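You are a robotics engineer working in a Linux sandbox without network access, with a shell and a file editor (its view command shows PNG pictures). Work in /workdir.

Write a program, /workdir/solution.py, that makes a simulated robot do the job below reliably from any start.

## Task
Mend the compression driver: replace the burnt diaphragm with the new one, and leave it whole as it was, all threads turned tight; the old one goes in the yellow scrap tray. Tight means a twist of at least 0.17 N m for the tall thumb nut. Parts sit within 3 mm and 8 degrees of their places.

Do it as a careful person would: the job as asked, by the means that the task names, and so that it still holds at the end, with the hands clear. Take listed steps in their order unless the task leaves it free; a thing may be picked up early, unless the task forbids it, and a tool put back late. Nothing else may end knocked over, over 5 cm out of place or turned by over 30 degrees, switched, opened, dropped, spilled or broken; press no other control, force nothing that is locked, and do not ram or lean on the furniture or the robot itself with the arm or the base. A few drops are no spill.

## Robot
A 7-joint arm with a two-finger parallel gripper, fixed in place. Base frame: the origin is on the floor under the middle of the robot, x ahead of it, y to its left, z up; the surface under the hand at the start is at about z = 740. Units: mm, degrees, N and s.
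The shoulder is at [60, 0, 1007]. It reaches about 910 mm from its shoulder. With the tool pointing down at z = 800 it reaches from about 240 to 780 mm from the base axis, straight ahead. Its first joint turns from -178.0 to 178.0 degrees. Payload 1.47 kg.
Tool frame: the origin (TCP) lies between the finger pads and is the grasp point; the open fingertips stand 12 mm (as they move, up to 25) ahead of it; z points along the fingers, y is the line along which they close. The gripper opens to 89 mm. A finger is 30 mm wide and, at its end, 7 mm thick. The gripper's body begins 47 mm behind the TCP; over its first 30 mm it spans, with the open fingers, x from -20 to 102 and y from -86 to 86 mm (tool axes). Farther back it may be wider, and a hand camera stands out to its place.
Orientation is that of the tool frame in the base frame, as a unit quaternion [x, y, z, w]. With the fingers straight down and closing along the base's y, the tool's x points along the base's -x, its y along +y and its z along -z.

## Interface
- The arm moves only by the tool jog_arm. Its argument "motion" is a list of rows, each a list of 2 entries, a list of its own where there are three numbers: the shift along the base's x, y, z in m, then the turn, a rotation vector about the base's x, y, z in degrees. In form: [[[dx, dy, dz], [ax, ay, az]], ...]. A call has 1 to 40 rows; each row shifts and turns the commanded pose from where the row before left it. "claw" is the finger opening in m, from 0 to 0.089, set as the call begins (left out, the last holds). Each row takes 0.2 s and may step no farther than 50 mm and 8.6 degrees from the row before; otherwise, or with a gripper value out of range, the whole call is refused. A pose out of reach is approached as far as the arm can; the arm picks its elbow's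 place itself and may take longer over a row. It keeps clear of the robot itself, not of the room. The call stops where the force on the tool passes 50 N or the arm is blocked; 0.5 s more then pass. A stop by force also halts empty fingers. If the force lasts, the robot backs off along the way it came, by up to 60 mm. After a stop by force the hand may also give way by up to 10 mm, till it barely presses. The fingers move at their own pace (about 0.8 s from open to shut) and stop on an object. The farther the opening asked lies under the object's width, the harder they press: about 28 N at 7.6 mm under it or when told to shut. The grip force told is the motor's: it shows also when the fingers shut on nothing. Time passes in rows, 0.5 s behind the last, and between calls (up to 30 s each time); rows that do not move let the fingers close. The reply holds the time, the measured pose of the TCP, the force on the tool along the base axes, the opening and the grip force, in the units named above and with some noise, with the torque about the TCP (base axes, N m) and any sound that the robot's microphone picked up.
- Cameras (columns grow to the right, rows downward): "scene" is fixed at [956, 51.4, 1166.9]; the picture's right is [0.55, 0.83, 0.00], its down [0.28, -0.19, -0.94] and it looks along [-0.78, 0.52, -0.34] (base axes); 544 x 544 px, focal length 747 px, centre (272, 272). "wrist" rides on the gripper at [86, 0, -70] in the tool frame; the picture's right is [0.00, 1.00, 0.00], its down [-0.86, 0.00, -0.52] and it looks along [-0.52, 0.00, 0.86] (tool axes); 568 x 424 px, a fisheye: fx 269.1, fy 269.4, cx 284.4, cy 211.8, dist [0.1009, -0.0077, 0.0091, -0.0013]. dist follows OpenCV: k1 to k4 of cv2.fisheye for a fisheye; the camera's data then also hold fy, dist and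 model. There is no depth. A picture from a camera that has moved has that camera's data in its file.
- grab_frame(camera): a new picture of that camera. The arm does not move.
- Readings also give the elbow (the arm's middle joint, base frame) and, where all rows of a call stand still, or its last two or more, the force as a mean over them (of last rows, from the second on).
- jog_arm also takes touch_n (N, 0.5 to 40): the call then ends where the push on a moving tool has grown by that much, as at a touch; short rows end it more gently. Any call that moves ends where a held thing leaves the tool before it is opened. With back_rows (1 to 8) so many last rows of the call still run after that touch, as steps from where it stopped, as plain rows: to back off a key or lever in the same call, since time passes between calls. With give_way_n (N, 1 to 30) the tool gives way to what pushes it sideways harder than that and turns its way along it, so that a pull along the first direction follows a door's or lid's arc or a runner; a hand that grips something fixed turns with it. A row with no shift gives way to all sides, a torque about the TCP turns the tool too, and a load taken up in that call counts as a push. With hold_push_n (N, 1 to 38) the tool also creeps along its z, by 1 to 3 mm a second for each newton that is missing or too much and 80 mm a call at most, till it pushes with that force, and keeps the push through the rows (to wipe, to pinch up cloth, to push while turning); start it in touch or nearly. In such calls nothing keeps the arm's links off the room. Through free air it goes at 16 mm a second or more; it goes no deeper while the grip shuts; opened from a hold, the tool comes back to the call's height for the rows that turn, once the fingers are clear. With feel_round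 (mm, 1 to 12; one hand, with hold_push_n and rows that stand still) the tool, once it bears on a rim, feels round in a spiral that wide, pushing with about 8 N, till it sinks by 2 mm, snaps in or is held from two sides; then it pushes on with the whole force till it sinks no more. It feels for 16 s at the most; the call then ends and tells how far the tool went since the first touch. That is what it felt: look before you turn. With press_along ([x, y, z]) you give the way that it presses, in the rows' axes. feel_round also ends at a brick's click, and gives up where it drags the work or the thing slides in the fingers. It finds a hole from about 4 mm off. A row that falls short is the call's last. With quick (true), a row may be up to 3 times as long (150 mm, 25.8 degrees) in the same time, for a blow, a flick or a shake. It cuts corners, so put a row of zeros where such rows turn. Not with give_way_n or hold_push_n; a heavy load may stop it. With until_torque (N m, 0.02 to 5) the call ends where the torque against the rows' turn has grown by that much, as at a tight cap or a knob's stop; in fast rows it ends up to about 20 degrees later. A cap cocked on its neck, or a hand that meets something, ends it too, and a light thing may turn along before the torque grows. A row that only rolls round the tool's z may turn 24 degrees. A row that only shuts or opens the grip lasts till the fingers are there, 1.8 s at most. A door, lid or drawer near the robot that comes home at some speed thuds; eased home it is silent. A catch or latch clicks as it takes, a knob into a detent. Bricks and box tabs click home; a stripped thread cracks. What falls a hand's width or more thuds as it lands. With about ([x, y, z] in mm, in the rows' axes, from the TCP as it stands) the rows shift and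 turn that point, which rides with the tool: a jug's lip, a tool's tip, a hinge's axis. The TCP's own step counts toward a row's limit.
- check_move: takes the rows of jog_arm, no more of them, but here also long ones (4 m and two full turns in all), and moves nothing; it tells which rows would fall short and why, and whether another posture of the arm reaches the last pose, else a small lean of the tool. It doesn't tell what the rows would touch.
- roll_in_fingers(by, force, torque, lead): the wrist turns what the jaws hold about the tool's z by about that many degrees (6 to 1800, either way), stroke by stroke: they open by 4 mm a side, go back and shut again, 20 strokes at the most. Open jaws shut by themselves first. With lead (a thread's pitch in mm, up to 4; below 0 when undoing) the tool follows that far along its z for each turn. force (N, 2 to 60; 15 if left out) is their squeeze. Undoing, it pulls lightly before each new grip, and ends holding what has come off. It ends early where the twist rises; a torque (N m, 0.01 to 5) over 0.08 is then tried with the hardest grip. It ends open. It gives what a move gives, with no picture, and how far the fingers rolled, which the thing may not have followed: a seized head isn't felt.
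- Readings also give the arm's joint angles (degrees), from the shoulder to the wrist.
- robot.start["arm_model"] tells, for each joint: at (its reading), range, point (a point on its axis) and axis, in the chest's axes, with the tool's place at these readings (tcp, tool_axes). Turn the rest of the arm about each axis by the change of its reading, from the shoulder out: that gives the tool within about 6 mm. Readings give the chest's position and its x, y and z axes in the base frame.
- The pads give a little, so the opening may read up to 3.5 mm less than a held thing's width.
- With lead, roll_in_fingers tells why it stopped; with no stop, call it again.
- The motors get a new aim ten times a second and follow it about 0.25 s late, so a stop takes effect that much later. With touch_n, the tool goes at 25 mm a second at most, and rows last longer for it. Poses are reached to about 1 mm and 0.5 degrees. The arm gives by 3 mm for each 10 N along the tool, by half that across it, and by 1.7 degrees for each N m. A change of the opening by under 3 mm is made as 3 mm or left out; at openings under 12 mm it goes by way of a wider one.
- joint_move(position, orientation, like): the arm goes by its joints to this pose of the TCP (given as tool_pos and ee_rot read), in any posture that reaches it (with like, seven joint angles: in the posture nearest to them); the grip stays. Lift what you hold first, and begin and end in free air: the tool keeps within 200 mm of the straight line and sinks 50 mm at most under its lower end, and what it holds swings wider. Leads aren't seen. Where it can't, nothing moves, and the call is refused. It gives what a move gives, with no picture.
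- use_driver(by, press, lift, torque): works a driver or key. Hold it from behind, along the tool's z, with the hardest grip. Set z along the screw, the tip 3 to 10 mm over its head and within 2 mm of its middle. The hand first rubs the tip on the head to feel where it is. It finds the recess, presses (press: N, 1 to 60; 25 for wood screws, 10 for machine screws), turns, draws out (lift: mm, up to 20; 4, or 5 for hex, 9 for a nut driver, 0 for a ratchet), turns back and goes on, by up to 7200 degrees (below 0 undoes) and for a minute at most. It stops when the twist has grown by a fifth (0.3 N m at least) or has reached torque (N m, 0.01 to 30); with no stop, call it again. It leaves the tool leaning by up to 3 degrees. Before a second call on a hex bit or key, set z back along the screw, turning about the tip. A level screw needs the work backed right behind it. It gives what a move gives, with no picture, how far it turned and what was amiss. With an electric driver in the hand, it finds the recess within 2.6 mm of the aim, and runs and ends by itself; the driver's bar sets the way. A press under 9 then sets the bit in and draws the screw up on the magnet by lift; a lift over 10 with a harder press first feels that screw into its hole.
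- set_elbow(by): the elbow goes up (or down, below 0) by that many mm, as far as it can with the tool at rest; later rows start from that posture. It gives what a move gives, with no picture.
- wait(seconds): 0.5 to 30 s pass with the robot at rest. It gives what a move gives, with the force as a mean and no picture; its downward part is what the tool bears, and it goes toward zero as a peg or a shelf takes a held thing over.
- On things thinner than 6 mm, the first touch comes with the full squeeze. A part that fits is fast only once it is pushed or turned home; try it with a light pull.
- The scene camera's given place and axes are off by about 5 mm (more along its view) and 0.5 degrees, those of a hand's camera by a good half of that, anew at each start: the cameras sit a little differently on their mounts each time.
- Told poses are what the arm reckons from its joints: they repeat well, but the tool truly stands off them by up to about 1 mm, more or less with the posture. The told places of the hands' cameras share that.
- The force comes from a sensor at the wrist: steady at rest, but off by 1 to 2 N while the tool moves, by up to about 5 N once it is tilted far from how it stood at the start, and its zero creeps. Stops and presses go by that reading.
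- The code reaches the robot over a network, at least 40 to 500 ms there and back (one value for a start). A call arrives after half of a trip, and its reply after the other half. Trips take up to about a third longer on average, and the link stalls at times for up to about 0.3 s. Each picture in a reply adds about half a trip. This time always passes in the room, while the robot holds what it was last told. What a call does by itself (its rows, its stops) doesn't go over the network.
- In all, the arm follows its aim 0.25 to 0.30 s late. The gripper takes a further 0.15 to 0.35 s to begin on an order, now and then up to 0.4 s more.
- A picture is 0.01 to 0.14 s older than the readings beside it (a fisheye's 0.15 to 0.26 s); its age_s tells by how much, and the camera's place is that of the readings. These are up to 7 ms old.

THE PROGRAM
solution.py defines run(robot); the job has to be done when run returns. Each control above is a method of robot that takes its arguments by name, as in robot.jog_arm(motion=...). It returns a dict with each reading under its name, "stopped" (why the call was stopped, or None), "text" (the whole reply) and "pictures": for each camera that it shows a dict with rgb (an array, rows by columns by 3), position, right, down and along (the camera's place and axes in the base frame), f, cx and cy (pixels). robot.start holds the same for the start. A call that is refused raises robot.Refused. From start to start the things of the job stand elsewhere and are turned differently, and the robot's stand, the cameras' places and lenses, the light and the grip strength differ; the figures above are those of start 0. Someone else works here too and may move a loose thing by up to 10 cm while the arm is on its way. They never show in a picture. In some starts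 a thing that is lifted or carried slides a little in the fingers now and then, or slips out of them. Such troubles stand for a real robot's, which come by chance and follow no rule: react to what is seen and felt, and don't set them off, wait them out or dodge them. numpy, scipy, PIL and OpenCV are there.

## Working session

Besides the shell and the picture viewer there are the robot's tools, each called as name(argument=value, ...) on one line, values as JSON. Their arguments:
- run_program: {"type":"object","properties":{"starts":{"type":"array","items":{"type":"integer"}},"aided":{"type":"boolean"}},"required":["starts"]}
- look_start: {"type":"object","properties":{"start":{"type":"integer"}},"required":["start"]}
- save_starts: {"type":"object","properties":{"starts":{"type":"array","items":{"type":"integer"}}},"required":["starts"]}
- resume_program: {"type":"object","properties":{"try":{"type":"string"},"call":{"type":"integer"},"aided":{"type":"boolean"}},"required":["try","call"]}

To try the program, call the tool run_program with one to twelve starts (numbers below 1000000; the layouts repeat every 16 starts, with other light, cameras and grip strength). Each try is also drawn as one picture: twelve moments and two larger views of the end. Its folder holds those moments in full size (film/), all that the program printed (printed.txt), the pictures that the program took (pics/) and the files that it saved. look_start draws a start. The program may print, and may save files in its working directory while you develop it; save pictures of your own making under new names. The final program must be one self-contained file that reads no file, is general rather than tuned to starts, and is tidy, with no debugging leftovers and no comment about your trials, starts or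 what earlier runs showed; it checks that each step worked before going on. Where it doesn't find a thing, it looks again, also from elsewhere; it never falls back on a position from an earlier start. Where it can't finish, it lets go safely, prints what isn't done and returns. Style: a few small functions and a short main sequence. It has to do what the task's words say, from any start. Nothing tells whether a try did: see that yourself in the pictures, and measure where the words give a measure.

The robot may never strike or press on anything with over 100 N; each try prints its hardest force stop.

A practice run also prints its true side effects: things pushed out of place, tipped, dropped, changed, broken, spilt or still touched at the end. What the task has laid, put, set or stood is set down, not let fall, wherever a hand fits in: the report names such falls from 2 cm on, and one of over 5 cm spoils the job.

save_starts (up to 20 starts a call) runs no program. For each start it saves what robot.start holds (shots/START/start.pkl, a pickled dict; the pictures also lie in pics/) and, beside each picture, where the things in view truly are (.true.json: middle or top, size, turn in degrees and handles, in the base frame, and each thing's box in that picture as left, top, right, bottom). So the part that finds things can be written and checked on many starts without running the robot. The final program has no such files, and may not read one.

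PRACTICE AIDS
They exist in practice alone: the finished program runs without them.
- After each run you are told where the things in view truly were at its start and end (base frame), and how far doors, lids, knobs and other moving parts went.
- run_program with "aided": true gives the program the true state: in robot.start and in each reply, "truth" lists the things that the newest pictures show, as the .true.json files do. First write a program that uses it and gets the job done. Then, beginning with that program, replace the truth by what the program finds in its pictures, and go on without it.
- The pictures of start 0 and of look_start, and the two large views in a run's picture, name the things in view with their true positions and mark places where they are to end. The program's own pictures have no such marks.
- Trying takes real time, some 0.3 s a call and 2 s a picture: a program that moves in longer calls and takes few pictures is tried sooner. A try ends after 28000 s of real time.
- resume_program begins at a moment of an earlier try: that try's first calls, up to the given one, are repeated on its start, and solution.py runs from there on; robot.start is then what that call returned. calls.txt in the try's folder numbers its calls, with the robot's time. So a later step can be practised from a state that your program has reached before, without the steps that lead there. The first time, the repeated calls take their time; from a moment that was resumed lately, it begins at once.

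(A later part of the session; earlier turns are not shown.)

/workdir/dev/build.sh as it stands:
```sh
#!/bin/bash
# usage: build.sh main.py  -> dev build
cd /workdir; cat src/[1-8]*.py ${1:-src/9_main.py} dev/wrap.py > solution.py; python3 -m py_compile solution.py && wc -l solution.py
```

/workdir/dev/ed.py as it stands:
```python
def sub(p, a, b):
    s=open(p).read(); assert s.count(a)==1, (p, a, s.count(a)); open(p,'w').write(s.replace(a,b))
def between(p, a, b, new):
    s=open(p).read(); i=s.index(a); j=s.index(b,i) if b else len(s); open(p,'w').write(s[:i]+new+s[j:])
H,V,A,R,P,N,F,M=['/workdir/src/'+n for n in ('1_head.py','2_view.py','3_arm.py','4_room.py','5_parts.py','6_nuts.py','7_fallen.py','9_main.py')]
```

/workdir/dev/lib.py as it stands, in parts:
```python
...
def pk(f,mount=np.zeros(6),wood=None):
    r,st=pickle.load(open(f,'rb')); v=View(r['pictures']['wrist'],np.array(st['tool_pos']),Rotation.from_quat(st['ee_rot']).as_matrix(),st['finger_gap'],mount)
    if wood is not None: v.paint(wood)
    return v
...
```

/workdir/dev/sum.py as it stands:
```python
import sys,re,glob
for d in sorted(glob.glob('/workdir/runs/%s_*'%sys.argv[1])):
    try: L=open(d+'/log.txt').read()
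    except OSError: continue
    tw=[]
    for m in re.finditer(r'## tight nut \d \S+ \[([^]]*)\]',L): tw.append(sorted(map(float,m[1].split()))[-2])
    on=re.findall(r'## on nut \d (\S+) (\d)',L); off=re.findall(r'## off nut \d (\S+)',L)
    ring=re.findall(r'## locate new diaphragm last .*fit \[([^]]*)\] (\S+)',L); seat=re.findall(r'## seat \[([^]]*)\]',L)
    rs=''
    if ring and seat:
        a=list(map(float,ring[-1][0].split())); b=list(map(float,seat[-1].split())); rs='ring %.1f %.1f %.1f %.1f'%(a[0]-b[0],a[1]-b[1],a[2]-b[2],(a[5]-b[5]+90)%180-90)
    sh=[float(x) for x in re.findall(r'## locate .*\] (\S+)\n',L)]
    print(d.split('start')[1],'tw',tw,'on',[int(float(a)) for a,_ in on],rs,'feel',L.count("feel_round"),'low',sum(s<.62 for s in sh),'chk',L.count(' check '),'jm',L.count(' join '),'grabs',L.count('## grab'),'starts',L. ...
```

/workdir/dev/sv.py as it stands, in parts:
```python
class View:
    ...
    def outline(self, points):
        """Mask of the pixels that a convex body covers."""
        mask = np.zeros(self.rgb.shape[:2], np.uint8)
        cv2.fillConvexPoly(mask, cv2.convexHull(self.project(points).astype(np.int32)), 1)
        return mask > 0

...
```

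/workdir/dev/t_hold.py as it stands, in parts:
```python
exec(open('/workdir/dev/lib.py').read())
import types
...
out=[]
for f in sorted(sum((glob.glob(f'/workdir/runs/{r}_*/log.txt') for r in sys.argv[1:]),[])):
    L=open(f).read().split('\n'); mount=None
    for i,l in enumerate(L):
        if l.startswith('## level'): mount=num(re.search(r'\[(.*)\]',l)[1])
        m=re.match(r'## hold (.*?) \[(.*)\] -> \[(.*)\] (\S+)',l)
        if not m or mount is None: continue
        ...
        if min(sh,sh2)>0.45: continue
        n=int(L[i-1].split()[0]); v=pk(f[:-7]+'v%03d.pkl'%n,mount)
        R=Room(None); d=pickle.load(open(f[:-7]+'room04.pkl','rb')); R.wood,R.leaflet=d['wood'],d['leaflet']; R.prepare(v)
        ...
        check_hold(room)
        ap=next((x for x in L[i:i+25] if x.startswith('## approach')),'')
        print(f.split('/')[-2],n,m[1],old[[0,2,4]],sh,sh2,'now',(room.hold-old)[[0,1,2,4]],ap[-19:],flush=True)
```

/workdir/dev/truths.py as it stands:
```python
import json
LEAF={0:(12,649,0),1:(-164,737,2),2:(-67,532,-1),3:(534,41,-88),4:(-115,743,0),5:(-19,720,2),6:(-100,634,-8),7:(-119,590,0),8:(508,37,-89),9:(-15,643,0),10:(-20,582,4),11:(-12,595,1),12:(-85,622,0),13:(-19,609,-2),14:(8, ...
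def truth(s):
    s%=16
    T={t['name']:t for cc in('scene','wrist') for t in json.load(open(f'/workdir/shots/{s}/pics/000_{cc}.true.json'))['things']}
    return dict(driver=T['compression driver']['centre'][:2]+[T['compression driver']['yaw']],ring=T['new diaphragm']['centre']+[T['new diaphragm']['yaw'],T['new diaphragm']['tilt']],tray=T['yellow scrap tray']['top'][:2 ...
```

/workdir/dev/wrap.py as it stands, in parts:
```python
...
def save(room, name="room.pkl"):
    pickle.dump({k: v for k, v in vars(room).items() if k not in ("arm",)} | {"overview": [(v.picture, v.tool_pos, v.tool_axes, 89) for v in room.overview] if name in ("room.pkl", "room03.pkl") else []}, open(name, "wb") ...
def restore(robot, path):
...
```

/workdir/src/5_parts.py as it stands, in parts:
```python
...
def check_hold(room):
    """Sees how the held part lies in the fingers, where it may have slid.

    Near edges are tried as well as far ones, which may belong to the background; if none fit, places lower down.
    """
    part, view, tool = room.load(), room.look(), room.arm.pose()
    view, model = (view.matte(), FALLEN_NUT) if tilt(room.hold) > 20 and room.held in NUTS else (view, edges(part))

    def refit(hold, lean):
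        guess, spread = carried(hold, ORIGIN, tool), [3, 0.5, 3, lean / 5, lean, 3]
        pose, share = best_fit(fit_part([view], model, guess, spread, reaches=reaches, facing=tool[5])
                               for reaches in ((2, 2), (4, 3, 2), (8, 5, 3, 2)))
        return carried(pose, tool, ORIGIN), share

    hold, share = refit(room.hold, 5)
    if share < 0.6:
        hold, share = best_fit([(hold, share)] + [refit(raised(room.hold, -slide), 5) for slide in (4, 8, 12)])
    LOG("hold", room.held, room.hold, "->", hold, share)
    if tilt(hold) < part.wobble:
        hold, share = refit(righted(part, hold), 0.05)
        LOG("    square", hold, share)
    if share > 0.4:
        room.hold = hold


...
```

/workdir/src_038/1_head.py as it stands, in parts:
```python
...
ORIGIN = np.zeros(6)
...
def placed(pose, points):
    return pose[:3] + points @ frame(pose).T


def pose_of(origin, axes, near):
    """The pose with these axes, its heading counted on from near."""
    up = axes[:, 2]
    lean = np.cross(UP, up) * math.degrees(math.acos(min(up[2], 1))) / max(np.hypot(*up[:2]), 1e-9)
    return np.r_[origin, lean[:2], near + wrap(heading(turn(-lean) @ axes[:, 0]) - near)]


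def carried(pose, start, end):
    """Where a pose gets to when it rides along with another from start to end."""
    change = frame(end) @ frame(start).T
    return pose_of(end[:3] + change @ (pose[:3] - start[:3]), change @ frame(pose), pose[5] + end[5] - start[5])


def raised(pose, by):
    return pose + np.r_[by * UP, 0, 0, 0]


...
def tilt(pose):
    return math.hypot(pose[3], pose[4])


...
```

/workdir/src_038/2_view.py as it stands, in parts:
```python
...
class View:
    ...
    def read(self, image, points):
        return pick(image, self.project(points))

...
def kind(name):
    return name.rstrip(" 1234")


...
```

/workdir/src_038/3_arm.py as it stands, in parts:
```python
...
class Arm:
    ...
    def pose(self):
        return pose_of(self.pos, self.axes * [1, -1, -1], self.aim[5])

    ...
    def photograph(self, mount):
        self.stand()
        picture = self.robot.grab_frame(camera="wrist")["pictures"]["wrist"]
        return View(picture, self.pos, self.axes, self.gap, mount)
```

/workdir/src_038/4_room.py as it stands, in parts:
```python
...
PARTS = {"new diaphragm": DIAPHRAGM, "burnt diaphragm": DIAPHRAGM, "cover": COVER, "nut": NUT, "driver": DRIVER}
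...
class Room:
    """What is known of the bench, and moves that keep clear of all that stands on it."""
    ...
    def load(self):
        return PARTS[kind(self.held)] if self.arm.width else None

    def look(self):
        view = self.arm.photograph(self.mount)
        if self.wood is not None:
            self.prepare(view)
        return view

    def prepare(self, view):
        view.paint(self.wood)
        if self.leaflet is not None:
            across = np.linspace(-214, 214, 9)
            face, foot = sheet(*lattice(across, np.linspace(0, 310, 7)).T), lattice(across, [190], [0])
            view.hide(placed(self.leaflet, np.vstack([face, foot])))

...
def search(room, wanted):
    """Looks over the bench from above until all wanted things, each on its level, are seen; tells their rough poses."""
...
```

```bash
cd /workdir && python3 dev/t_hold.py 035 036 038 040 2>&1 | cut -c1-200
```

```text
035_start161 290 cover [  0.22 -47.77   0.07] 0.39 0.39 now [ 0.04 -0.8  -3.63 -0.06] [-0.23  0.14  4.43]
035_start161 663 nut 2 [-15.76 -48.16  37.99] 0.32 0.32 now [0. 0. 0. 0.] [-1.    0.52 -1.96]
035_start162 351 nut 4 [ -0. -55.   0.] 0.2 0.2 now [0. 0. 0. 0.]  4 [2.75 6.5  1.  ]
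035_start162 408 nut 3 [ -0. -55.   0.] 0.25 0.25 now [0. 0. 0. 0.] [ 0.34 -0.28 -0.7 ]
035_start166 253 nut 3 [ -0. -55.   0.] 0.15 0.15 now [0. 0. 0. 0.]  3 [ 0.2 -0.1 -0.6]
036_start170 165 nut 2 [  3.83 -50.31   0.  ] 0.52 0.38 now [-3.45 -0.02 -4.79  0.  ] [-1.95 -3.29  4.99]
036_start170 172 nut 2 [  3.83 -50.31   0.  ] 0.53 0.34 now [0.24 0.78 0.34 0.  ] [-1.15 -3.09  4.79]
036_start170 179 nut 2 [  3.83 -50.31   0.  ] 0.67 0.34 now [ 1.   -0.13  1.74  0.  ] [ 2.35 -2.09  4.99]
036_start170 222 nut 2 [  0.14 -54.61  -0.09] 0.38 0.77 now [-0.25  0.83 -0.01  0.09] [-0.17  0.1   0.49]
036_start170 951 nut 1 [ 21.12 -42.05 -48.76] 0.26 0.26 now [0. 0. 0. 0.] [-0.6   0.45 -6.11]
036_start170 993 nut 1 [ 16.21 -48.78 -37.42] 0.09 0.09 now [0. 0. 0. 0.] [-0.03 -0.44 -2.19]
036_start176 127 nut 1 [ 18.77 -45.24 -44.62] 0.0 0.0 now [0. 0. 0. 0.] [ 0.66  0.63 -2.48]
036_start178 248 nut 2 [  3.19 -50.67   0.  ] 0.61 0.29 now [1.6  0.17 1.95 0.  ] [ 0.93 -1.48  4.03]
036_start178 257 nut 2 [  3.19 -50.67   0.  ] 0.57 0.36 now [-2.36  0.31 -2.99  0.  ] [ 1.43 -2.88  3.63]
036_start178 335 nut 4 [ -0. -55.   0.] 0.2 0.2 now [0. 0. 0. 0.] [-1.75  2.16 -1.8 ]
036_start178 395 nut 3 [ -0. -55.   0.] 0.2 0.2 now [0. 0. 0. 0.] [-0.16  0.45 -0.4 ]
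038_start182 262 nut 3 [ -0. -55.   0.] 0.1 0.1 now [0. 0. 0. 0.] [ 0.06  0.18 -0.  ]
040_start195 543 nut 3 [  0.75 -54.24  -0.35] 0.12 0.26 now [-1.17 -0.53 -8.61  0.35] [-1.94 -0.28  7.76]
```

```bash
cd /workdir && cat > dev/t_hold2.py <<'E'
exec(open('/workdir/dev/lib.py').read())
import types
def LOG(*a): pass
num=lambda s: np.array([float(x) for x in s.split()])
for f in sorted(sum((glob.glob(f'/workdir/runs/{r}_*/log.txt') for r in sys.argv[1:]),[])):
    L=open(f).read().split('\n'); mount=None
    R=Room(None); d=pickle.load(open(f[:-7]+'room03.pkl','rb')); R.wood,R.leaflet=d['wood'],d['leaflet']
    for i,l in enumerate(L):
        if l.startswith('## level'): mount=num(re.search(r'\[(.*)\]',l)[1])
        m=re.match(r'## hold (.*?) \[(.*)\] -> \[(.*)\] (\S+)',l)
        if not m or mount is None: continue
        old=num(m[2]); n=int(L[i-1].split()[0]); v=pk(f[:-7]+'v%03d.pkl'%n,mount); w=pk(f[:-7]+'v%03d.pkl'%n,mount); R.prepare(w)
        tool=pose_of(v.tool_pos,v.tool_axes*[1,-1,-1],0); pts=placed(carried(old,ORIGIN,tool),PARTS[kind(m[1])].outline[:,:3])
        cov=1-w.read(w.free,pts).sum()/v.read(v.free,pts).sum()
        if cov<0.08: continue
        res=[]
        for u in (w,v):
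            room=types.SimpleNamespace(hold=old.copy(),held=m[1],load=lambda:PARTS[kind(m[1])],look=lambda:u,arm=types.SimpleNamespace(pose=lambda:tool))
            check_hold(room); res.append((room.hold-old)[[0,1,2,4]].round(1))
        ap=next((x for x in L[i:i+25] if x.startswith('## approach')),'')
        print(f.split('/')[-2],n,m[1],'tilt %.0f cov %.2f'%(tilt(old),cov),'masked',res[0],'open',res[1],ap[ap.find('['):],flush=True)
E
python3 dev/t_hold2.py 035 036 038 040 2>&1 | cut -c1-200
```

```text
035_start158 516 cover tilt 0 cov 0.25 masked [-0.1 -1.  -0.3 -0.1] open [-0.1 -1.  -0.2 -0.1] [-0.13 -0.07 -0.23]
035_start159 579 cover tilt 0 cov 0.26 masked [-0.4 -0.6 -0.5  0.1] open [-0.3 -0.6 -0.3  0.1] [ 0.17  0.18 -0.56]
035_start160 473 cover tilt 0 cov 0.21 masked [ 0.1 -0.   0.2  0.1] open [ 0.1 -0.   0.3  0.1] [-0.09 -0.79  0.47]
035_start162 351 nut 4 tilt 0 cov 0.90 masked [0. 0. 0. 0.] open [ 0.1  0.2 -2.6 -0. ] [2.75 6.5  1.  ]
035_start162 408 nut 3 tilt 0 cov 0.93 masked [0. 0. 0. 0.] open [ 0.2  0.2  1.  -0. ] [ 0.34 -0.28 -0.7 ]
035_start164 493 cover tilt 0 cov 0.28 masked [-0.1 -0.3 -0.4 -0. ] open [-0.1 -0.3 -0.1 -0. ] [-0.14  0.27 -0.6 ]
035_start166 253 nut 3 tilt 0 cov 0.90 masked [0. 0. 0. 0.] open [ 1.  -0.3  0.9  0. ] [ 0.2 -0.1 -0.6]
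036_start170 993 nut 1 tilt 37 cov 0.17 masked [0. 0. 0. 0.] open [0. 0. 0. 0.] [-0.03 -0.44 -2.19]
036_start174 495 cover tilt 0 cov 0.25 masked [-0.5  0.2 -0.4  0.1] open [-0.5  0.2 -0.3  0.1] [ 0.26  0.69 -0.64]
036_start175 812 cover tilt 0 cov 0.25 masked [-0.1 -0.2 -0.4 -0.1] open [-0.1 -0.2 -0.3 -0.1] [ 0.13 -0.18 -0.15]
036_start176 127 nut 1 tilt 45 cov 1.00 masked [0. 0. 0. 0.] open [ 2.7 -0.1  4.   3.2] [ 0.66  0.63 -2.48]
036_start176 534 cover tilt 0 cov 0.20 masked [-0.4 -0.   0.   0.1] open [-0.4 -0.   0.1  0.1] [0.58 0.32 0.15]
036_start178 335 nut 4 tilt 0 cov 0.82 masked [0. 0. 0. 0.] open [ 0.1 -0.   1.  -0. ] [-1.75  2.16 -1.8 ]
036_start178 395 nut 3 tilt 0 cov 0.85 masked [0. 0. 0. 0.] open [-0.5 -0.5  0.1  0. ] [-0.16  0.45 -0.4 ]
038_start182 262 nut 3 tilt 0 cov 0.88 masked [0. 0. 0. 0.] open [-0.  -0.4 -0.8  0. ] [ 0.06  0.18 -0.  ]
038_start183 441 new diaphragm tilt 0 cov 0.20 masked [ 0.8  0.6 -0.4  0. ] open [1.2 0.6 0.1 0. ] [-0.18 -0.29  0.31]
038_start183 484 cover tilt 0 cov 0.27 masked [0.2 0.1 0.1 0. ] open [0.2 0.1 0.1 0. ] [0.2  0.43 0.31]
038_start184 490 cover tilt 0 cov 0.15 masked [-0.4  0.5 -0.3  0. ] open [-0.4  0.6  0.   0. ] [ 1.07 -0.4  -0.26]
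038_start188 534 cover tilt 0 cov 0.09 masked [-0.2  0.2  0.  -0.2] open [-0.2  0.3  0.1 -0.2] [ 0.05 -0.16  0.41]
038_start188 665 nut 4 tilt 0 cov 0.17 masked [ 0.7 -0.2  0.7 -0.1] open [ 0.6 -0.3  0.6 -0.1] [0.05 0.33 0.52]
038_start190 516 cover tilt 0 cov 0.28 masked [-0.2  0.6  0.   0.3] open [-0.1  0.6  0.2  0.3] [ 0.14 -0.22  0.41]
038_start191 868 cover tilt 0 cov 0.26 masked [-0.1 -0.  -0.6  0.1] open [-0.1 -0.  -0.4  0.1] [-0.05 -0.09 -0.3 ]
038_start192 493 cover tilt 0 cov 0.23 masked [-0.2  0.5 -0.6 -0. ] open [-0.2  0.4 -0.1 -0. ] [0.01 0.3  1.45]
040_start204 491 new diaphragm tilt 0 cov 0.34 masked [-0.7 -0.  -0.2  0. ] open [-0.1 -0.   0.8  0. ] [ 0.24  0.08 -0.02]
040_start204 532 cover tilt 0 cov 0.27 masked [ 0.1 -0.4 -0.  -0.1] open [ 0.1 -0.4  0.2 -0.1] [0.44 0.17 0.1 ]
040_start204 665 nut 4 tilt 0 cov 0.23 masked [ 0.1  1.2  0.7 -0.1] open [ 0.1  1.2  0.8 -0.1] [-0.48  0.83  0.27]
040_start220 491 new diaphragm tilt 0 cov 0.38 masked [-0.  -0.6 -0.2  0.1] open [ 0.9 -0.6  1.1  0.1] [ 0.03 -0.04  0.24]
040_start220 535 cover tilt 0 cov 0.28 masked [ 0.  -0.8  0.4  0.1] open [ 0.  -0.8  0.5  0.1] [0.71 0.32 0.24]
040_start220 582 nut 3 tilt 0 cov 0.17 masked [ 3.2 -0.   0.1 -5.1] open [ 1.  -0.   1.5  0.1] [-0.4   1.13 -1.27]
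040_start220 680 nut 4 tilt 0 cov 0.41 masked [ 0.6 -0.2  0.6  0.1] open [ 0.6 -0.2  0.5  0.1] [-0.28  0.49  0.5 ]
040_start236 562 cover tilt 0 cov 0.09 masked [-0.4 -0.7 -0.  -0.1] open [-0.3 -0.6  0.2 -0.1] [0.53 0.03 2.55]
040_start236 704 nut 4 tilt 0 cov 0.19 masked [ 0.4 -0.3  0.8  0.1] open [-0.2 -0.4  0.4  0.1] [-0.45  0.29  0.6 ]
```

```bash
cd /workdir && python3 - <<'E'
exec(open('dev/ed.py').read())
sub(P,'''    part, view, tool = room.load(), room.look(), room.arm.pose()
''','''    part, view, tool = room.load(), room.arm.photograph(room.mount), room.arm.pose()
''')
E
cat > dev/t_hold3.py <<'E'
exec(open('/workdir/dev/lib.py').read())
import types
def LOG(*a): pass
num=lambda s: np.array([float(x) for x in s.split()]); rng=np.random.default_rng(1); N=0; bad=0; t0=time.time()
for f in sorted(sum((glob.glob(f'/workdir/runs/{r}_*/log.txt') for r in sys.argv[1:]),[])):
    L=open(f).read().split('\n'); mount=None
    for i,l in enumerate(L):
        if l.startswith('## level'): mount=num(re.search(r'\[(.*)\]',l)[1])
        m=re.match(r'## hold (.*?) \[(.*)\] -> \[(.*)\] (\S+)',l)
        if not m or mount is None or tilt(num(m[2]))>10: continue
        old=num(m[2]); n=int(L[i-1].split()[0]); v=pk(f[:-7]+'v%03d.pkl'%n,mount)
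        tool=pose_of(v.tool_pos,v.tool_axes*[1,-1,-1],0); res=[]; s=rng.uniform(3,11)
        for h in (old,raised(old,s)):
            room=types.SimpleNamespace(hold=h.copy(),held=m[1],mount=None,load=lambda:PARTS[kind(m[1])],arm=types.SimpleNamespace(pose=lambda:tool,photograph=lambda m:v))
            check_hold(room); res.append((room.hold-old)[[0,1,2,4]].round(1))
        N+=1; d=abs(res[0]-res[1])
        if d[:3].max()>1.5 or d[3]>2 or abs(res[0]).max()>2: bad+=1; print(f.split('/')[-2],n,m[1],'slide %.0f'%s,res[0],res[1],flush=True)
print(N,bad,time.time()-t0)
E
timeout 560 python3 dev/t_hold3.py 038 040 2>&1 | cut -c1-200
```

```text
038_start183 213 nut 4 slide 7 [0.9 0.  2.1 0. ] [0.9 0.  2.1 0. ]
038_start183 309 cover slide 4 [-0.  -0.4  0.1  0. ] [-0.2 -0.3  2.4  2.5]
038_start186 91 nut 1 slide 5 [ 0.1 -0.5  1.5  0. ] [ 3.6 -0.4  6.5  0. ]
038_start190 166 nut 2 slide 5 [-0.4 -0.1  0.7  0. ] [ 3.4 -0.2  6.   0. ]
038_start190 337 cover slide 5 [-0.1 -0.2  0.5 -0.1] [-0.1 -0.   3.6  3. ]
040_start195 543 nut 3 slide 5 [-1.2 -0.5 -8.6  0.3] [-1.  -0.6 -8.4  0.3]
040_start195 614 nut 4 slide 10 [-0.5 -0.9 -2.1  0.2] [-0.5 -0.9 -2.1  0.2]
040_start204 750 nut 2 slide 6 [ 0.5 -0.6 -2.7 -0. ] [ 0.5 -0.6 -2.6 -0. ]
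040_start204 818 nut 1 slide 11 [ 0.1  0.6 -4.  -0.1] [ 0.1  0.6 -4.  -0.1]
040_start220 99 nut 1 slide 5 [-0.1  0.2  1.5  0. ] [2.3 0.2 5.4 0. ]
192 10 545.5427620410919
```

```bash
cd /workdir && rm -rf src_041 && cp -r src src_041 && dev/build.sh
```

```text
1623 solution.py
```

run_program(starts=[205,206,207,208,209,210,211,212,213,214,215,216])

```text
start 205: the program ran to its end; ended at 2001 s after 872 calls; force stops 0; side effects: none; picture: runs/041_start205/film.png
truly, at the start (base frame, mm): compression driver middle [191.0, 402.0, 773.0], turned 47.0 degrees; new diaphragm middle [314.0, 578.0, 748.0], turned -3.0 degrees; driver cover middle [191.0, 402.0, 809.0], turned 47.0 degrees; tall thumb nut middle [193.0, 355.0, 819.0], turned 47.0 degrees; tall thumb nut middle [238.0, 404.0, 819.0], turned 47.0 degrees; tall thumb nut middle [190.0, 449.0, 819.0], turned 47.0 degrees; tall thumb nut middle [145.0, 400.0, 819.0], turned 47.0 degrees; yellow scrap tray top [455.0, 472.0, 744.0], turned 0.0 degrees; scrap tray middle [455.0, 472.0, 754.0], turned 0.0 degrees
truly, at the end (base frame, mm): compression driver middle [191.0, 402.0, 773.0], turned 47.0 degrees; driver cover middle [191.0, 403.0, 809.0], turned 46.0 degrees; tall thumb nut middle [193.0, 355.0, 819.0], turned -97.0 degrees; tall thumb nut middle [238.0, 403.0, 819.0], turned -96.0 degrees; tall thumb nut middle [190.0, 449.0, 819.0], turned -74.0 degrees; tall thumb nut middle [145.0, 401.0, 819.0], turned -96.0 degrees; burnt diaphragm middle [451.0, 476.0, 752.0], turned 140.0 degrees; yellow scrap tray top [455.0, 472.0, 744.0], turned 0.0 degrees; leaflet middle [-19.0, 609.0, 873.0], turned -2.0 degrees; scrap tray middle [455.0, 472.0, 754.0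], turned 0.0 degrees
nut 1 is tight at 0.25 N m
nut 3 is tight at 0.25 N m
nut 2 is tight at 0.26 N m
nut 4 is tight at 0.26 N m
the driver is mended

start 206: the program ran to its end; ended at 1841 s after 912 calls; force stops 0; side effects: none; picture: runs/041_start206/film.png
truly, at the start (base frame, mm): compression driver middle [318.0, 463.0, 773.0], turned -22.0 degrees; new diaphragm middle [58.0, 314.0, 748.0], turned 34.0 degrees; driver cover middle [318.0, 463.0, 809.0], turned -22.0 degrees; tall thumb nut middle [275.0, 444.0, 819.0], turned -22.0 degrees; tall thumb nut middle [336.0, 420.0, 819.0], turned -22.0 degrees; tall thumb nut middle [360.0, 481.0, 819.0], turned -22.0 degrees; tall thumb nut middle [299.0, 506.0, 819.0], turned -22.0 degrees; yellow scrap tray top [505.0, 422.0, 744.0], turned 0.0 degrees; leaflet middle [8.0, 557.0, 873.0], turned 1.0 degrees
truly, at the end (base frame, mm): compression driver middle [317.0, 463.0, 773.0], turned -22.0 degrees; driver cover middle [318.0, 462.0, 809.0], turned -22.0 degrees; tall thumb nut middle [274.0, 445.0, 819.0], turned -167.0 degrees; tall thumb nut middle [335.0, 420.0, 819.0], turned 83.0 degrees; tall thumb nut middle [360.0, 481.0, 819.0], turned 84.0 degrees; tall thumb nut middle [299.0, 506.0, 819.0], turned -153.0 degrees; burnt diaphragm middle [500.0, 427.0, 752.0], turned -24.0 degrees; yellow scrap tray top [505.0, 422.0, 744.0], turned 0.0 degrees; scrap tray middle [505.0, 422.0, 754.0], turned 0.0 degrees; leaflet middle [8.0, 557.0, 873.0], turned 1.0 degrees
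truly, parts that move: electric cross screwdriver shaft turns from 0 (shut) to 360 (open) degrees: -0 at the start, -0 to -0 on the way, -0 at the end; way bar (green end pushed in: it drives in; red: o slides from -5 (shut) to 5 (open) mm: 5 at the start, 5 to 5 on the way, 5 at the end
nut 1 is tight at 0.26 N m
nut 3 is tight at 0.26 N m
nut 2 is tight at 0.27 N m
nut 4 is tight at 0.25 N m
the driver is mended

start 207: the program ran to its end; ended at 2085 s after 1309 calls; force stops 0; side effects: none; picture: runs/041_start207/film.png
truly, at the start (base frame, mm): compression driver middle [222.0, 462.0, 773.0], turned 53.0 degrees; new diaphragm middle [-36.0, 431.0, 748.0], turned -22.0 degrees; driver cover middle [222.0, 462.0, 809.0], turned 53.0 degrees; tall thumb nut middle [228.0, 416.0, 819.0], turned 53.0 degrees; tall thumb nut middle [268.0, 468.0, 819.0], turned 53.0 degrees; tall thumb nut middle [215.0, 508.0, 819.0], turned 53.0 degrees; tall thumb nut middle [175.0, 455.0, 819.0], turned 53.0 degrees; yellow scrap tray top [405.0, 422.0, 744.0], turned 0.0 degrees; scrap tray middle [405.0, 422.0, 754.0], turned 0.0 degrees
truly, at the end (base frame, mm): compression driver middle [221.0, 461.0, 773.0], turned 54.0 degrees; driver cover middle [220.0, 460.0, 809.0], turned 54.0 degrees; tall thumb nut middle [228.0, 415.0, 819.0], turned -53.0 degrees; tall thumb nut middle [267.0, 468.0, 819.0], turned 156.0 degrees; tall thumb nut middle [214.0, 507.0, 819.0], turned -92.0 degrees; tall thumb nut middle [175.0, 453.0, 819.0], turned -72.0 degrees; burnt diaphragm middle [401.0, 424.0, 752.0], turned 0.0 degrees; yellow scrap tray top [405.0, 422.0, 744.0], turned 0.0 degrees; scrap tray middle [405.0, 422.0, 754.0],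 turned 0.0 degrees; leaflet middle [-101.0, 588.0, 873.0], turned 1.0 degrees
truly, parts that move: way bar (green end pushed in: it drives in; red: o slides from -5 (shut) to 5 (open) mm: 5 at the start, 5 to 5 on the way, 5 at the end; electric cross screwdriver shaft turns from 0 (shut) to 360 (open) degrees: -0 at the start, -0 to -0 on the way, -0 at the end
nut 1 is tight at 0.24 N m
nut 3 is tight at 0.28 N m
nut 2 is tight at 0.28 N m
nut 4 is tight at 0.26 N m
the driver is mended

start 208: the program ran to its end; ended at 2003 s after 1033 calls; force stops 0; side effects: none; picture: runs/041_start208/film.png
truly, at the start (base frame, mm): compression driver middle [332.0, 519.0, 773.0], turned -48.0 degrees; new diaphragm middle [144.0, 495.0, 748.0], turned 69.0 degrees; driver cover middle [332.0, 519.0, 809.0], turned -48.0 degrees; tall thumb nut middle [285.0, 521.0, 819.0], turned -48.0 degrees; tall thumb nut middle [329.0, 472.0, 819.0], turned -48.0 degrees; tall thumb nut middle [378.0, 516.0, 819.0], turned -48.0 degrees; tall thumb nut middle [334.0, 566.0, 819.0], turned -48.0 degrees; yellow scrap tray top [505.0, 472.0, 744.0], turned 0.0 degrees; leaflet middle [12.0, 649.0, 873.0], turned 0.0 degrees
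truly, at the end (base frame, mm): compression driver middle [332.0, 519.0, 773.0], turned -48.0 degrees; driver cover middle [332.0, 519.0, 809.0], turned -48.0 degrees; tall thumb nut middle [285.0, 521.0, 819.0], turned 159.0 degrees; tall thumb nut middle [329.0, 472.0, 819.0], turned 165.0 degrees; tall thumb nut middle [379.0, 516.0, 819.0], turned 68.0 degrees; tall thumb nut middle [335.0, 565.0, 819.0], turned -166.0 degrees; burnt diaphragm middle [499.0, 475.0, 752.0], turned -119.0 degrees; yellow scrap tray top [505.0, 472.0, 744.0], turned 0.0 degrees; scrap tray middle [505.0, 472.0, 754.0], turned 0.0 degrees; leaflet middle [12.0, 649.0, 873.0], turned 0.0 degrees
truly, parts that move: electric cross screwdriver shaft turns from 0 (shut) to 360 (open) degrees: -0 at the start, -0 to -0 on the way, -0 at the end
the nut slipped from the fingers
the nut slipped from the fingers
the nut slipped from the fingers
the cover slipped from the fingers
nut 1 is tight at 0.27 N m
nut 3 is tight at 0.25 N m
nut 2 is tight at 0.24 N m
nut 4 is tight at 0.27 N m
the driver is mended

start 209: the program ran to its end; ended at 1784 s after 872 calls; force stops 0; side effects: none; picture: runs/041_start209/film.png
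truly, at the start (base frame, mm): compression driver middle [152.0, 519.0, 773.0], turned 53.0 degrees; new diaphragm middle [-74.0, 483.0, 748.0], turned 60.0 degrees; driver cover middle [152.0, 519.0, 809.0], turned 53.0 degrees; tall thumb nut middle [158.0, 473.0, 819.0], turned 53.0 degrees; tall thumb nut middle [198.0, 526.0, 819.0], turned 53.0 degrees; tall thumb nut middle [145.0, 565.0, 819.0], turned 53.0 degrees; tall thumb nut middle [105.0, 513.0, 819.0], turned 53.0 degrees; yellow scrap tray top [355.0, 572.0, 744.0], turned 0.0 degrees; scrap tray middle [355.0, 572.0, 754.0], turned 0.0 degrees; brass thumb nut middle [675.0, 410.0, 747.0], turned 180.0 degrees
truly, at the end (base frame, mm): compression driver middle [151.0, 519.0, 773.0], turned 53.0 degrees; driver cover middle [151.0, 519.0, 809.0], turned 52.0 degrees; tall thumb nut middle [158.0, 473.0, 819.0], turned -87.0 degrees; tall thumb nut middle [198.0, 525.0, 819.0], turned 167.0 degrees; tall thumb nut middle [145.0, 565.0, 819.0], turned 169.0 degrees; tall thumb nut middle [105.0, 512.0, 819.0], turned -89.0 degrees; burnt diaphragm middle [360.0, 574.0, 752.0], turned -1.0 degrees; yellow scrap tray top [355.0, 572.0, 744.0], turned 0.0 degrees; scrap tray middle [355.0, 572.0, 754.0], turned 0.0 degrees; leaflet middle [-164.0, 737.0, 873.0], turned 2.0 degrees
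the nut slipped from the fingers
nut 1 is tight at 0.24 N m
nut 3 is tight at 0.27 N m
nut 2 is tight at 0.27 N m
nut 4 is tight at 0.27 N m
the driver is mended

start 210: the program ran to its end; ended at 2005 s after 928 calls; force stops 0; side effects: none; picture: runs/041_start210/film.png
truly, at the start (base frame, mm): compression driver middle [298.0, 506.0, 773.0], turned -17.0 degrees; new diaphragm middle [148.0, 299.0, 748.0], turned 24.0 degrees; driver cover middle [298.0, 506.0, 809.0], turned -17.0 degrees; tall thumb nut middle [257.0, 484.0, 819.0], turned -17.0 degrees; tall thumb nut middle [320.0, 465.0, 819.0], turned -17.0 degrees; tall thumb nut middle [339.0, 528.0, 819.0], turned -17.0 degrees; tall thumb nut middle [276.0, 547.0, 819.0], turned -17.0 degrees; yellow scrap tray top [455.0, 422.0, 744.0], turned 0.0 degrees
truly, at the end (base frame, mm): compression driver middle [298.0, 506.0, 773.0], turned -17.0 degrees; driver cover middle [299.0, 507.0, 809.0], turned -16.0 degrees; tall thumb nut middle [257.0, 485.0, 819.0], turned -174.0 degrees; tall thumb nut middle [320.0, 465.0, 819.0], turned -160.0 degrees; tall thumb nut middle [339.0, 528.0, 819.0], turned 91.0 degrees; tall thumb nut middle [276.0, 548.0, 819.0], turned 88.0 degrees; burnt diaphragm middle [450.0, 425.0, 752.0], turned 65.0 degrees; yellow scrap tray top [455.0, 422.0, 744.0], turned 0.0 degrees; scrap tray middle [455.0, 422.0, 754.0], turned 0.0 degrees; leaflet middle [-67.0, 532.0, 873.0], turned -1.0 degrees
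truly, parts that move: way bar (green end pushed in: it drives in; red: o slides from -5 (shut) to 5 (open) mm: 5 at the start, 5 to 5 on the way, 5 at the end; electric cross screwdriver shaft turns from 0 (shut) to 360 (open) degrees: -0 at the start, -0 to -0 on the way, -0 at the end
nut 1 is tight at 0.26 N m
nut 3 is tight at 0.24 N m
nut 2 is tight at 0.24 N m
nut 4 is tight at 0.27 N m
the driver is mended

start 211: the program ran to its end; ended at 2152 s after 1010 calls; force stops 0; side effects: none; picture: runs/041_start211/film.png
truly, at the start (base frame, mm): compression driver middle [315.0, -311.0, 773.0], turned -82.0 degrees; new diaphragm middle [381.0, 13.0, 754.0], turned -179.0 degrees; driver cover middle [315.0, -311.0, 809.0], turned -82.0 degrees; tall thumb nut middle [278.0, -283.0, 819.0], turned -82.0 degrees; tall thumb nut middle [288.0, -348.0, 819.0], turned -82.0 degrees; tall thumb nut middle [353.0, -339.0, 819.0], turned -82.0 degrees; tall thumb nut middle [343.0, -273.0, 819.0], turned -82.0 degrees; yellow scrap tray top [511.0, -261.0, 744.0], turned 176.0 degrees; leaflet middle [534.0, 41.0, 873.0], turned -88.0 degrees; scrap tray middle [511.0, -261.0, 754.0], turned 176.0 degrees
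truly, at the end (base frame, mm): compression driver middle [315.0, -310.0, 773.0], turned -84.0 degrees; driver cover middle [315.0, -311.0, 809.0], turned -84.0 degrees; tall thumb nut middle [278.0, -281.0, 819.0], turned 155.0 degrees; tall thumb nut middle [286.0, -347.0, 819.0], turned 147.0 degrees; tall thumb nut middle [351.0, -339.0, 819.0], turned 134.0 degrees; tall thumb nut middle [344.0, -274.0, 819.0], turned 129.0 degrees; burnt diaphragm middle [507.0, -265.0, 752.0], turned -80.0 degrees; yellow scrap tray top [511.0, -261.0, 744.0], turned 176.0 degrees; scrap tray middle [511.0, -261.0, 754.0], turned 176.0 degrees; leaflet middle [534.0, 41.0, 873.0], turned -88.0 degrees
the nut slipped from the fingers
nut 1 is tight at 0.26 N m
nut 3 is tight at 0.26 N m
nut 2 is tight at 0.25 N m
nut 4 is tight at 0.27 N m
the driver is mended

start 212: the program ran to its end; ended at 2023 s after 904 calls; force stops 0; side effects: none; picture: runs/041_start212/film.png
truly, at the start (base frame, mm): compression driver middle [187.0, 662.0, 773.0], turned -7.0 degrees; new diaphragm middle [-13.0, 496.0, 754.0], turned 107.0 degrees; driver cover middle [187.0, 662.0, 809.0], turned -7.0 degrees; tall thumb nut middle [151.0, 634.0, 819.0], turned -7.0 degrees; tall thumb nut middle [216.0, 626.0, 819.0], turned -7.0 degrees; tall thumb nut middle [224.0, 691.0, 819.0], turned -7.0 degrees; tall thumb nut middle [159.0, 699.0, 819.0], turned -7.0 degrees; yellow scrap tray top [405.0, 572.0, 744.0], turned 0.0 degrees; leaflet middle [-115.0, 743.0, 873.0], turned 0.0 degrees
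truly, at the end (base frame, mm): compression driver middle [187.0, 663.0, 773.0], turned -7.0 degrees; driver cover middle [186.0, 663.0, 809.0], turned -7.0 degrees; tall thumb nut middle [150.0, 634.0, 819.0], turned -166.0 degrees; tall thumb nut middle [216.0, 626.0, 819.0], turned 100.0 degrees; tall thumb nut middle [224.0, 692.0, 819.0], turned -152.0 degrees; tall thumb nut middle [158.0, 700.0, 819.0], turned 35.0 degrees; burnt diaphragm middle [402.0, 576.0, 752.0], turned 64.0 degrees; yellow scrap tray top [405.0, 572.0, 744.0], turned 0.0 degrees; leaflet middle [-115.0, 743.0, 873.0], turned 0.0 degrees; scrap tray middle [405.0, 572.0, 754.0], turned 0.0 degrees
nut 1 is tight at 0.25 N m
nut 3 is tight at 0.28 N m
nut 2 is tight at 0.27 N m
nut 4 is tight at 0.27 N m
the driver is mended

start 213: the program ran to its end; ended at 1969 s after 1042 calls; force stops 0; side effects: none; picture: runs/041_start213/film.png
truly, at the start (base frame, mm): compression driver middle [213.0, 492.0, 773.0], turned -8.0 degrees; new diaphragm middle [29.0, 507.0, 755.0], turned -130.0 degrees; driver cover middle [213.0, 492.0, 809.0], turned -8.0 degrees; tall thumb nut middle [176.0, 464.0, 819.0], turned -8.0 degrees; tall thumb nut middle [241.0, 455.0, 819.0], turned -8.0 degrees; tall thumb nut middle [251.0, 520.0, 819.0], turned -8.0 degrees; tall thumb nut middle [185.0, 529.0, 819.0], turned -8.0 degrees; yellow scrap tray top [340.0, 649.0, 744.0], turned 82.0 degrees; leaflet middle [-19.0, 720.0, 873.0], turned 2.0 degrees; scrap tray middle [340.0, 649.0, 754.0], turned 82.0 degrees
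truly, at the end (base frame, mm): compression driver middle [213.0, 492.0, 773.0], turned -8.0 degrees; driver cover middle [213.0, 491.0, 809.0], turned -7.0 degrees; tall thumb nut middle [176.0, 464.0, 819.0], turned -52.0 degrees; tall thumb nut middle [241.0, 454.0, 819.0], turned -147.0 degrees; tall thumb nut middle [250.0, 519.0, 819.0], turned -149.0 degrees; tall thumb nut middle [185.0, 529.0, 819.0], turned -75.0 degrees; burnt diaphragm middle [337.0, 652.0, 752.0], turned 140.0 degrees; yellow scrap tray top [340.0, 649.0, 744.0], turned 82.0 degrees; scrap tray middle [340.0, 649.0, 754.0], turned 82.0 degrees; leaflet middle [-19.0, 720.0, 873.0], turned 2.0 degrees
truly, parts that move: electric cross screwdriver shaft turns from 0 (shut) to 360 (open) degrees: -0 at the start, -0 to -0 on the way, -0 at the end; way bar (green end pushed in: it drives in; red: o slides from -5 (shut) to 5 (open) mm: 5 at the start, 5 to 5 on the way, 5 at the end
the nut slipped from the fingers
the cover slipped from the fingers
the nut slipped from the fingers
nut 1 is tight at 0.29 N m
nut 3 is tight at 0.25 N m
nut 2 is tight at 0.26 N m
nut 4 is tight at 0.27 N m
the driver is mended

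start 214: the program ran to its end; ended at 2028 s after 863 calls; force stops 0; side effects: none; picture: runs/041_start214/film.png
truly, at the start (base frame, mm): compression driver middle [212.0, 504.0, 773.0], turned 14.0 degrees; new diaphragm middle [70.0, 416.0, 748.0], turned -147.0 degrees; driver cover middle [212.0, 504.0, 809.0], turned 14.0 degrees; tall thumb nut middle [188.0, 464.0, 819.0], turned 14.0 degrees; tall thumb nut middle [252.0, 480.0, 819.0], turned 14.0 degrees; tall thumb nut middle [236.0, 544.0, 819.0], turned 14.0 degrees; tall thumb nut middle [172.0, 528.0, 819.0], turned 14.0 degrees; yellow scrap tray top [405.0, 522.0, 744.0], turned 0.0 degrees; leaflet middle [-100.0, 633.0, 873.0], turned -8.0 degrees; scrap tray middle [405.0, 522.0, 754.0], turned 0.0 degrees
truly, at the end (base frame, mm): compression driver middle [213.0, 504.0, 773.0], turned 14.0 degrees; driver cover middle [213.0, 505.0, 809.0], turned 15.0 degrees; tall thumb nut middle [189.0, 464.0, 819.0], turned -130.0 degrees; tall thumb nut middle [253.0, 480.0, 819.0], turned 102.0 degrees; tall thumb nut middle [237.0, 544.0, 819.0], turned -90.0 degrees; tall thumb nut middle [173.0, 528.0, 819.0], turned 97.0 degrees; burnt diaphragm middle [401.0, 525.0, 752.0], turned 0.0 degrees; yellow scrap tray top [405.0, 522.0, 744.0], turned 0.0 degrees; scrap tray middle [405.0, 522.0, 754.0], turned 0.0 degrees; leaflet middle [-100.0, 633.0, 873.0], turned -8.0 degrees
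nut 1 is tight at 0.25 N m
nut 3 is tight at 0.31 N m
nut 2 is tight at 0.24 N m
nut 4 is tight at 0.25 N m
the driver is mended

start 215: the program ran to its end; ended at 1822 s after 901 calls; force stops 0; side effects: none; picture: runs/041_start215/film.png
truly, at the start (base frame, mm): compression driver middle [220.0, 564.0, 773.0], turned -18.0 degrees; new diaphragm middle [-55.0, 374.0, 753.0], turned 0.0 degrees; driver cover middle [220.0, 564.0, 809.0], turned -18.0 degrees; tall thumb nut middle [178.0, 543.0, 819.0], turned -18.0 degrees; tall thumb nut middle [241.0, 522.0, 819.0], turned -18.0 degrees; tall thumb nut middle [261.0, 585.0, 819.0], turned -18.0 degrees; tall thumb nut middle [199.0, 606.0, 819.0], turned -18.0 degrees; yellow scrap tray top [405.0, 472.0, 744.0], turned 0.0 degrees; scrap tray middle [405.0, 472.0, 754.0], turned 0.0 degrees
truly, at the end (base frame, mm): compression driver middle [219.0, 564.0, 773.0], turned -19.0 degrees; driver cover middle [219.0, 564.0, 809.0], turned -19.0 degrees; tall thumb nut middle [178.0, 543.0, 819.0], turned 103.0 degrees; tall thumb nut middle [240.0, 522.0, 819.0], turned 85.0 degrees; tall thumb nut middle [261.0, 585.0, 819.0], turned 91.0 degrees; tall thumb nut middle [199.0, 606.0, 819.0], turned 112.0 degrees; burnt diaphragm middle [409.0, 475.0, 752.0], turned 65.0 degrees; yellow scrap tray top [405.0, 472.0, 744.0], turned 0.0 degrees; scrap tray middle [405.0, 472.0, 754.0], turned 0.0 degrees; leaflet middle [-119.0, 590.0, 873.0], turned 0.0 degrees
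truly, parts that move: way bar (green end pushed in: it drives in; red: o slides from -5 (shut) to 5 (open) mm: 5 at the start, 5 to 5 on the way, 5 at the end; electric cross screwdriver shaft turns from 0 (shut) to 360 (open) degrees: -0 at the start, -0 to -0 on the way, -0 at the end
nut 1 is tight at 0.25 N m
nut 3 is tight at 0.25 N m
nut 2 is tight at 0.25 N m
nut 4 is tight at 0.30 N m
the driver is mended

start 216: the program ran to its end; ended at 1825 s after 895 calls; force stops 0; side effects: none; picture: runs/041_start216/film.png
truly, at the start (base frame, mm): compression driver middle [330.0, -279.0, 773.0], turned -80.0 degrees; new diaphragm middle [347.0, -19.0, 754.0], turned 133.0 degrees; driver cover middle [330.0, -279.0, 809.0], turned -80.0 degrees; tall thumb nut middle [292.0, -252.0, 819.0], turned -80.0 degrees; tall thumb nut middle [303.0, -317.0, 819.0], turned -80.0 degrees; tall thumb nut middle [368.0, -306.0, 819.0], turned -80.0 degrees; tall thumb nut middle [357.0, -241.0, 819.0], turned -80.0 degrees; yellow scrap tray top [372.0, -455.0, 744.0], turned -90.0 degrees; scrap tray middle [372.0, -455.0, 754.0], turned -90.0 degrees
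truly, at the end (base frame, mm): compression driver middle [329.0, -279.0, 773.0], turned -82.0 degrees; driver cover middle [329.0, -279.0, 809.0], turned -82.0 degrees; tall thumb nut middle [292.0, -251.0, 819.0], turned 142.0 degrees; tall thumb nut middle [301.0, -316.0, 819.0], turned 45.0 degrees; tall thumb nut middle [366.0, -307.0, 819.0], turned 160.0 degrees; tall thumb nut middle [357.0, -242.0, 819.0], turned 147.0 degrees; burnt diaphragm middle [375.0, -450.0, 752.0], turned -116.0 degrees; yellow scrap tray top [372.0, -455.0, 744.0], turned -90.0 degrees; scrap tray middle [372.0, -455.0, 754.0], turned -90.0 degrees; leaflet middle [508.0, 37.0, 873.0], turned -89.0 degrees
the nut slipped from the fingers
nut 1 is tight at 0.28 N m
nut 3 is tight at 0.24 N m
nut 2 is tight at 0.24 N m
nut 4 is tight at 0.27 N m
the driver is mended
```

```bash
cd /workdir; python3 dev/sum.py 041; grep -c " check " runs/041_start207/log.txt; grep "=====" runs/041_start207/log.txt | cut -c1-60 | tr '\n' ';'; grep " check " runs/041_start207/log.txt | awk '{print $1}' | sed -n '1p;20p;50p;100p;200p;300p;$p' | tr '\n' ' '; grep " check " runs/041_start207/log.txt | sed -n '1p;100p;$p' | cut -c1-260
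```

```text
205 tw [0.25, 0.25, 0.26, 0.26] on [2116, 2128, 2109, 2109] ring -0.2 -0.4 0.0 -0.4 feel 0 low 0 chk 0 jm 0 grabs 8 starts 4 snd 0
206 tw [0.26, 0.26, 0.27, 0.25] on [2118, 2110, 2127, 2112] ring -0.1 -0.3 0.4 0.1 feel 0 low 0 chk 0 jm 0 grabs 8 starts 4 snd 0
207 tw [0.24, 0.28, 0.28, 0.26] on [2124, 2122, 2117, 2124] ring -0.0 0.0 0.3 0.4 feel 0 low 0 chk 418 jm 0 grabs 8 starts 4 snd 0
208 tw [0.27, 0.25, 0.24, 0.27] on [2123, 2121, 2119, 2127] ring -0.5 -0.4 0.4 0.2 feel 0 low 7 chk 0 jm 0 grabs 14 starts 4 snd 1
209 tw [0.24, 0.27, 0.27, 0.27] on [2130, 2131, 2117, 2118] ring -0.3 0.1 0.2 0.2 feel 0 low 2 chk 0 jm 0 grabs 9 starts 4 snd 0
210 tw [0.26, 0.24, 0.24, 0.27] on [2120, 2116, 2117, 2132] ring -0.2 -0.5 0.2 -0.0 feel 0 low 0 chk 25 jm 0 grabs 8 starts 4 snd 0
211 tw [0.26, 0.26, 0.25, 0.27] on [2121, 2118, 2128, 2117] ring 0.5 0.4 0.7 -0.3 feel 0 low 1 chk 0 jm 0 grabs 9 starts 4 snd 0
212 tw [0.25, 0.28, 0.27, 0.27] on [2111, 2118, 2124, 2132] ring -0.0 -0.1 0.6 0.1 feel 0 low 0 chk 0 jm 0 grabs 8 starts 4 snd 0
213 tw [0.29, 0.25, 0.26, 0.27] on [2115, 2119, 2111, 2125] ring -0.2 0.1 0.6 -0.2 feel 0 low 8 chk 0 jm 0 grabs 13 starts 4 snd 0
214 tw [0.25, 0.31, 0.24, 0.25] on [2136, 2120, 2116, 2116] ring -0.1 -0.5 0.1 0.3 feel 0 low 0 chk 0 jm 0 grabs 8 starts 4 snd 0
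215 tw [0.25, 0.25, 0.25, 0.3] on [2117, 2114, 2118, 2118] ring -0.3 -0.1 0.4 -0.7 feel 0 low 1 chk 0 jm 0 grabs 8 starts 4 snd 0
216 tw [0.28, 0.24, 0.24, 0.27] on [2121, 2117, 2122, 2120] ring -0.1 -0.2 0.7 -0.0 feel 0 low 0 chk 0 jm 0 grabs 9 starts 4 snd 0
418
## ===== find the things 0.0 ;## ===== find the driver 17.1 ;## ===== find the plate 60.0 ;## ===== take off nut 1 165.1 ;## ===== take off nut 2 313.4 ;## ===== take off nut 4 498.7 ;## ===== take off nut 3 651.7 ;## ===== take off the cover 800.6 ;## ===== scrap the burnt diaphragm 878.0 ;## ===== see that it lies in the tray 968.9 ;## ===== put in the new diaphragm 1002.0 ;## ===== put the cover back 1106.4 ;## ===== screw on nut 3 1173.6 ;## ===== screw on nut 4 1339.7 ;## ===== screw on nut 2 1506.4 ;## ===== screw on nut 1 1711.1 ;## ===== tighten nut 1 1884.3 ;## ===== tighten nut 3 1931.3 ;## ===== tighten nut 2 1985.1 ;## ===== tighten nut 4 2034.1 ;45 64 94 144 244 456 1059 45 check 17 would fall short: row 3, 4, 5, 6, 7, 8, 9, 10, 11, 12, 13, 14, 15, 16 (row 3: the arm would meet the robot's body; short by 2.0 mm and 3.0 degrees; another posture of the arm reaches the last pose)
144 check 31 would fall short: row 19, 20, 21, 22, 23, 24, 27, 28, 29, 30 (row 19: the arm would meet the robot's body; short by 2.0 mm and 7.0 degrees; another posture of the arm reaches the last pose)
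1059 check 24 would fall short: row 22, 23, 24 (row 22: the arm would meet the robot's body; short by 22.0 mm and 0.0 degrees; another posture of the arm reaches the last pose)
```

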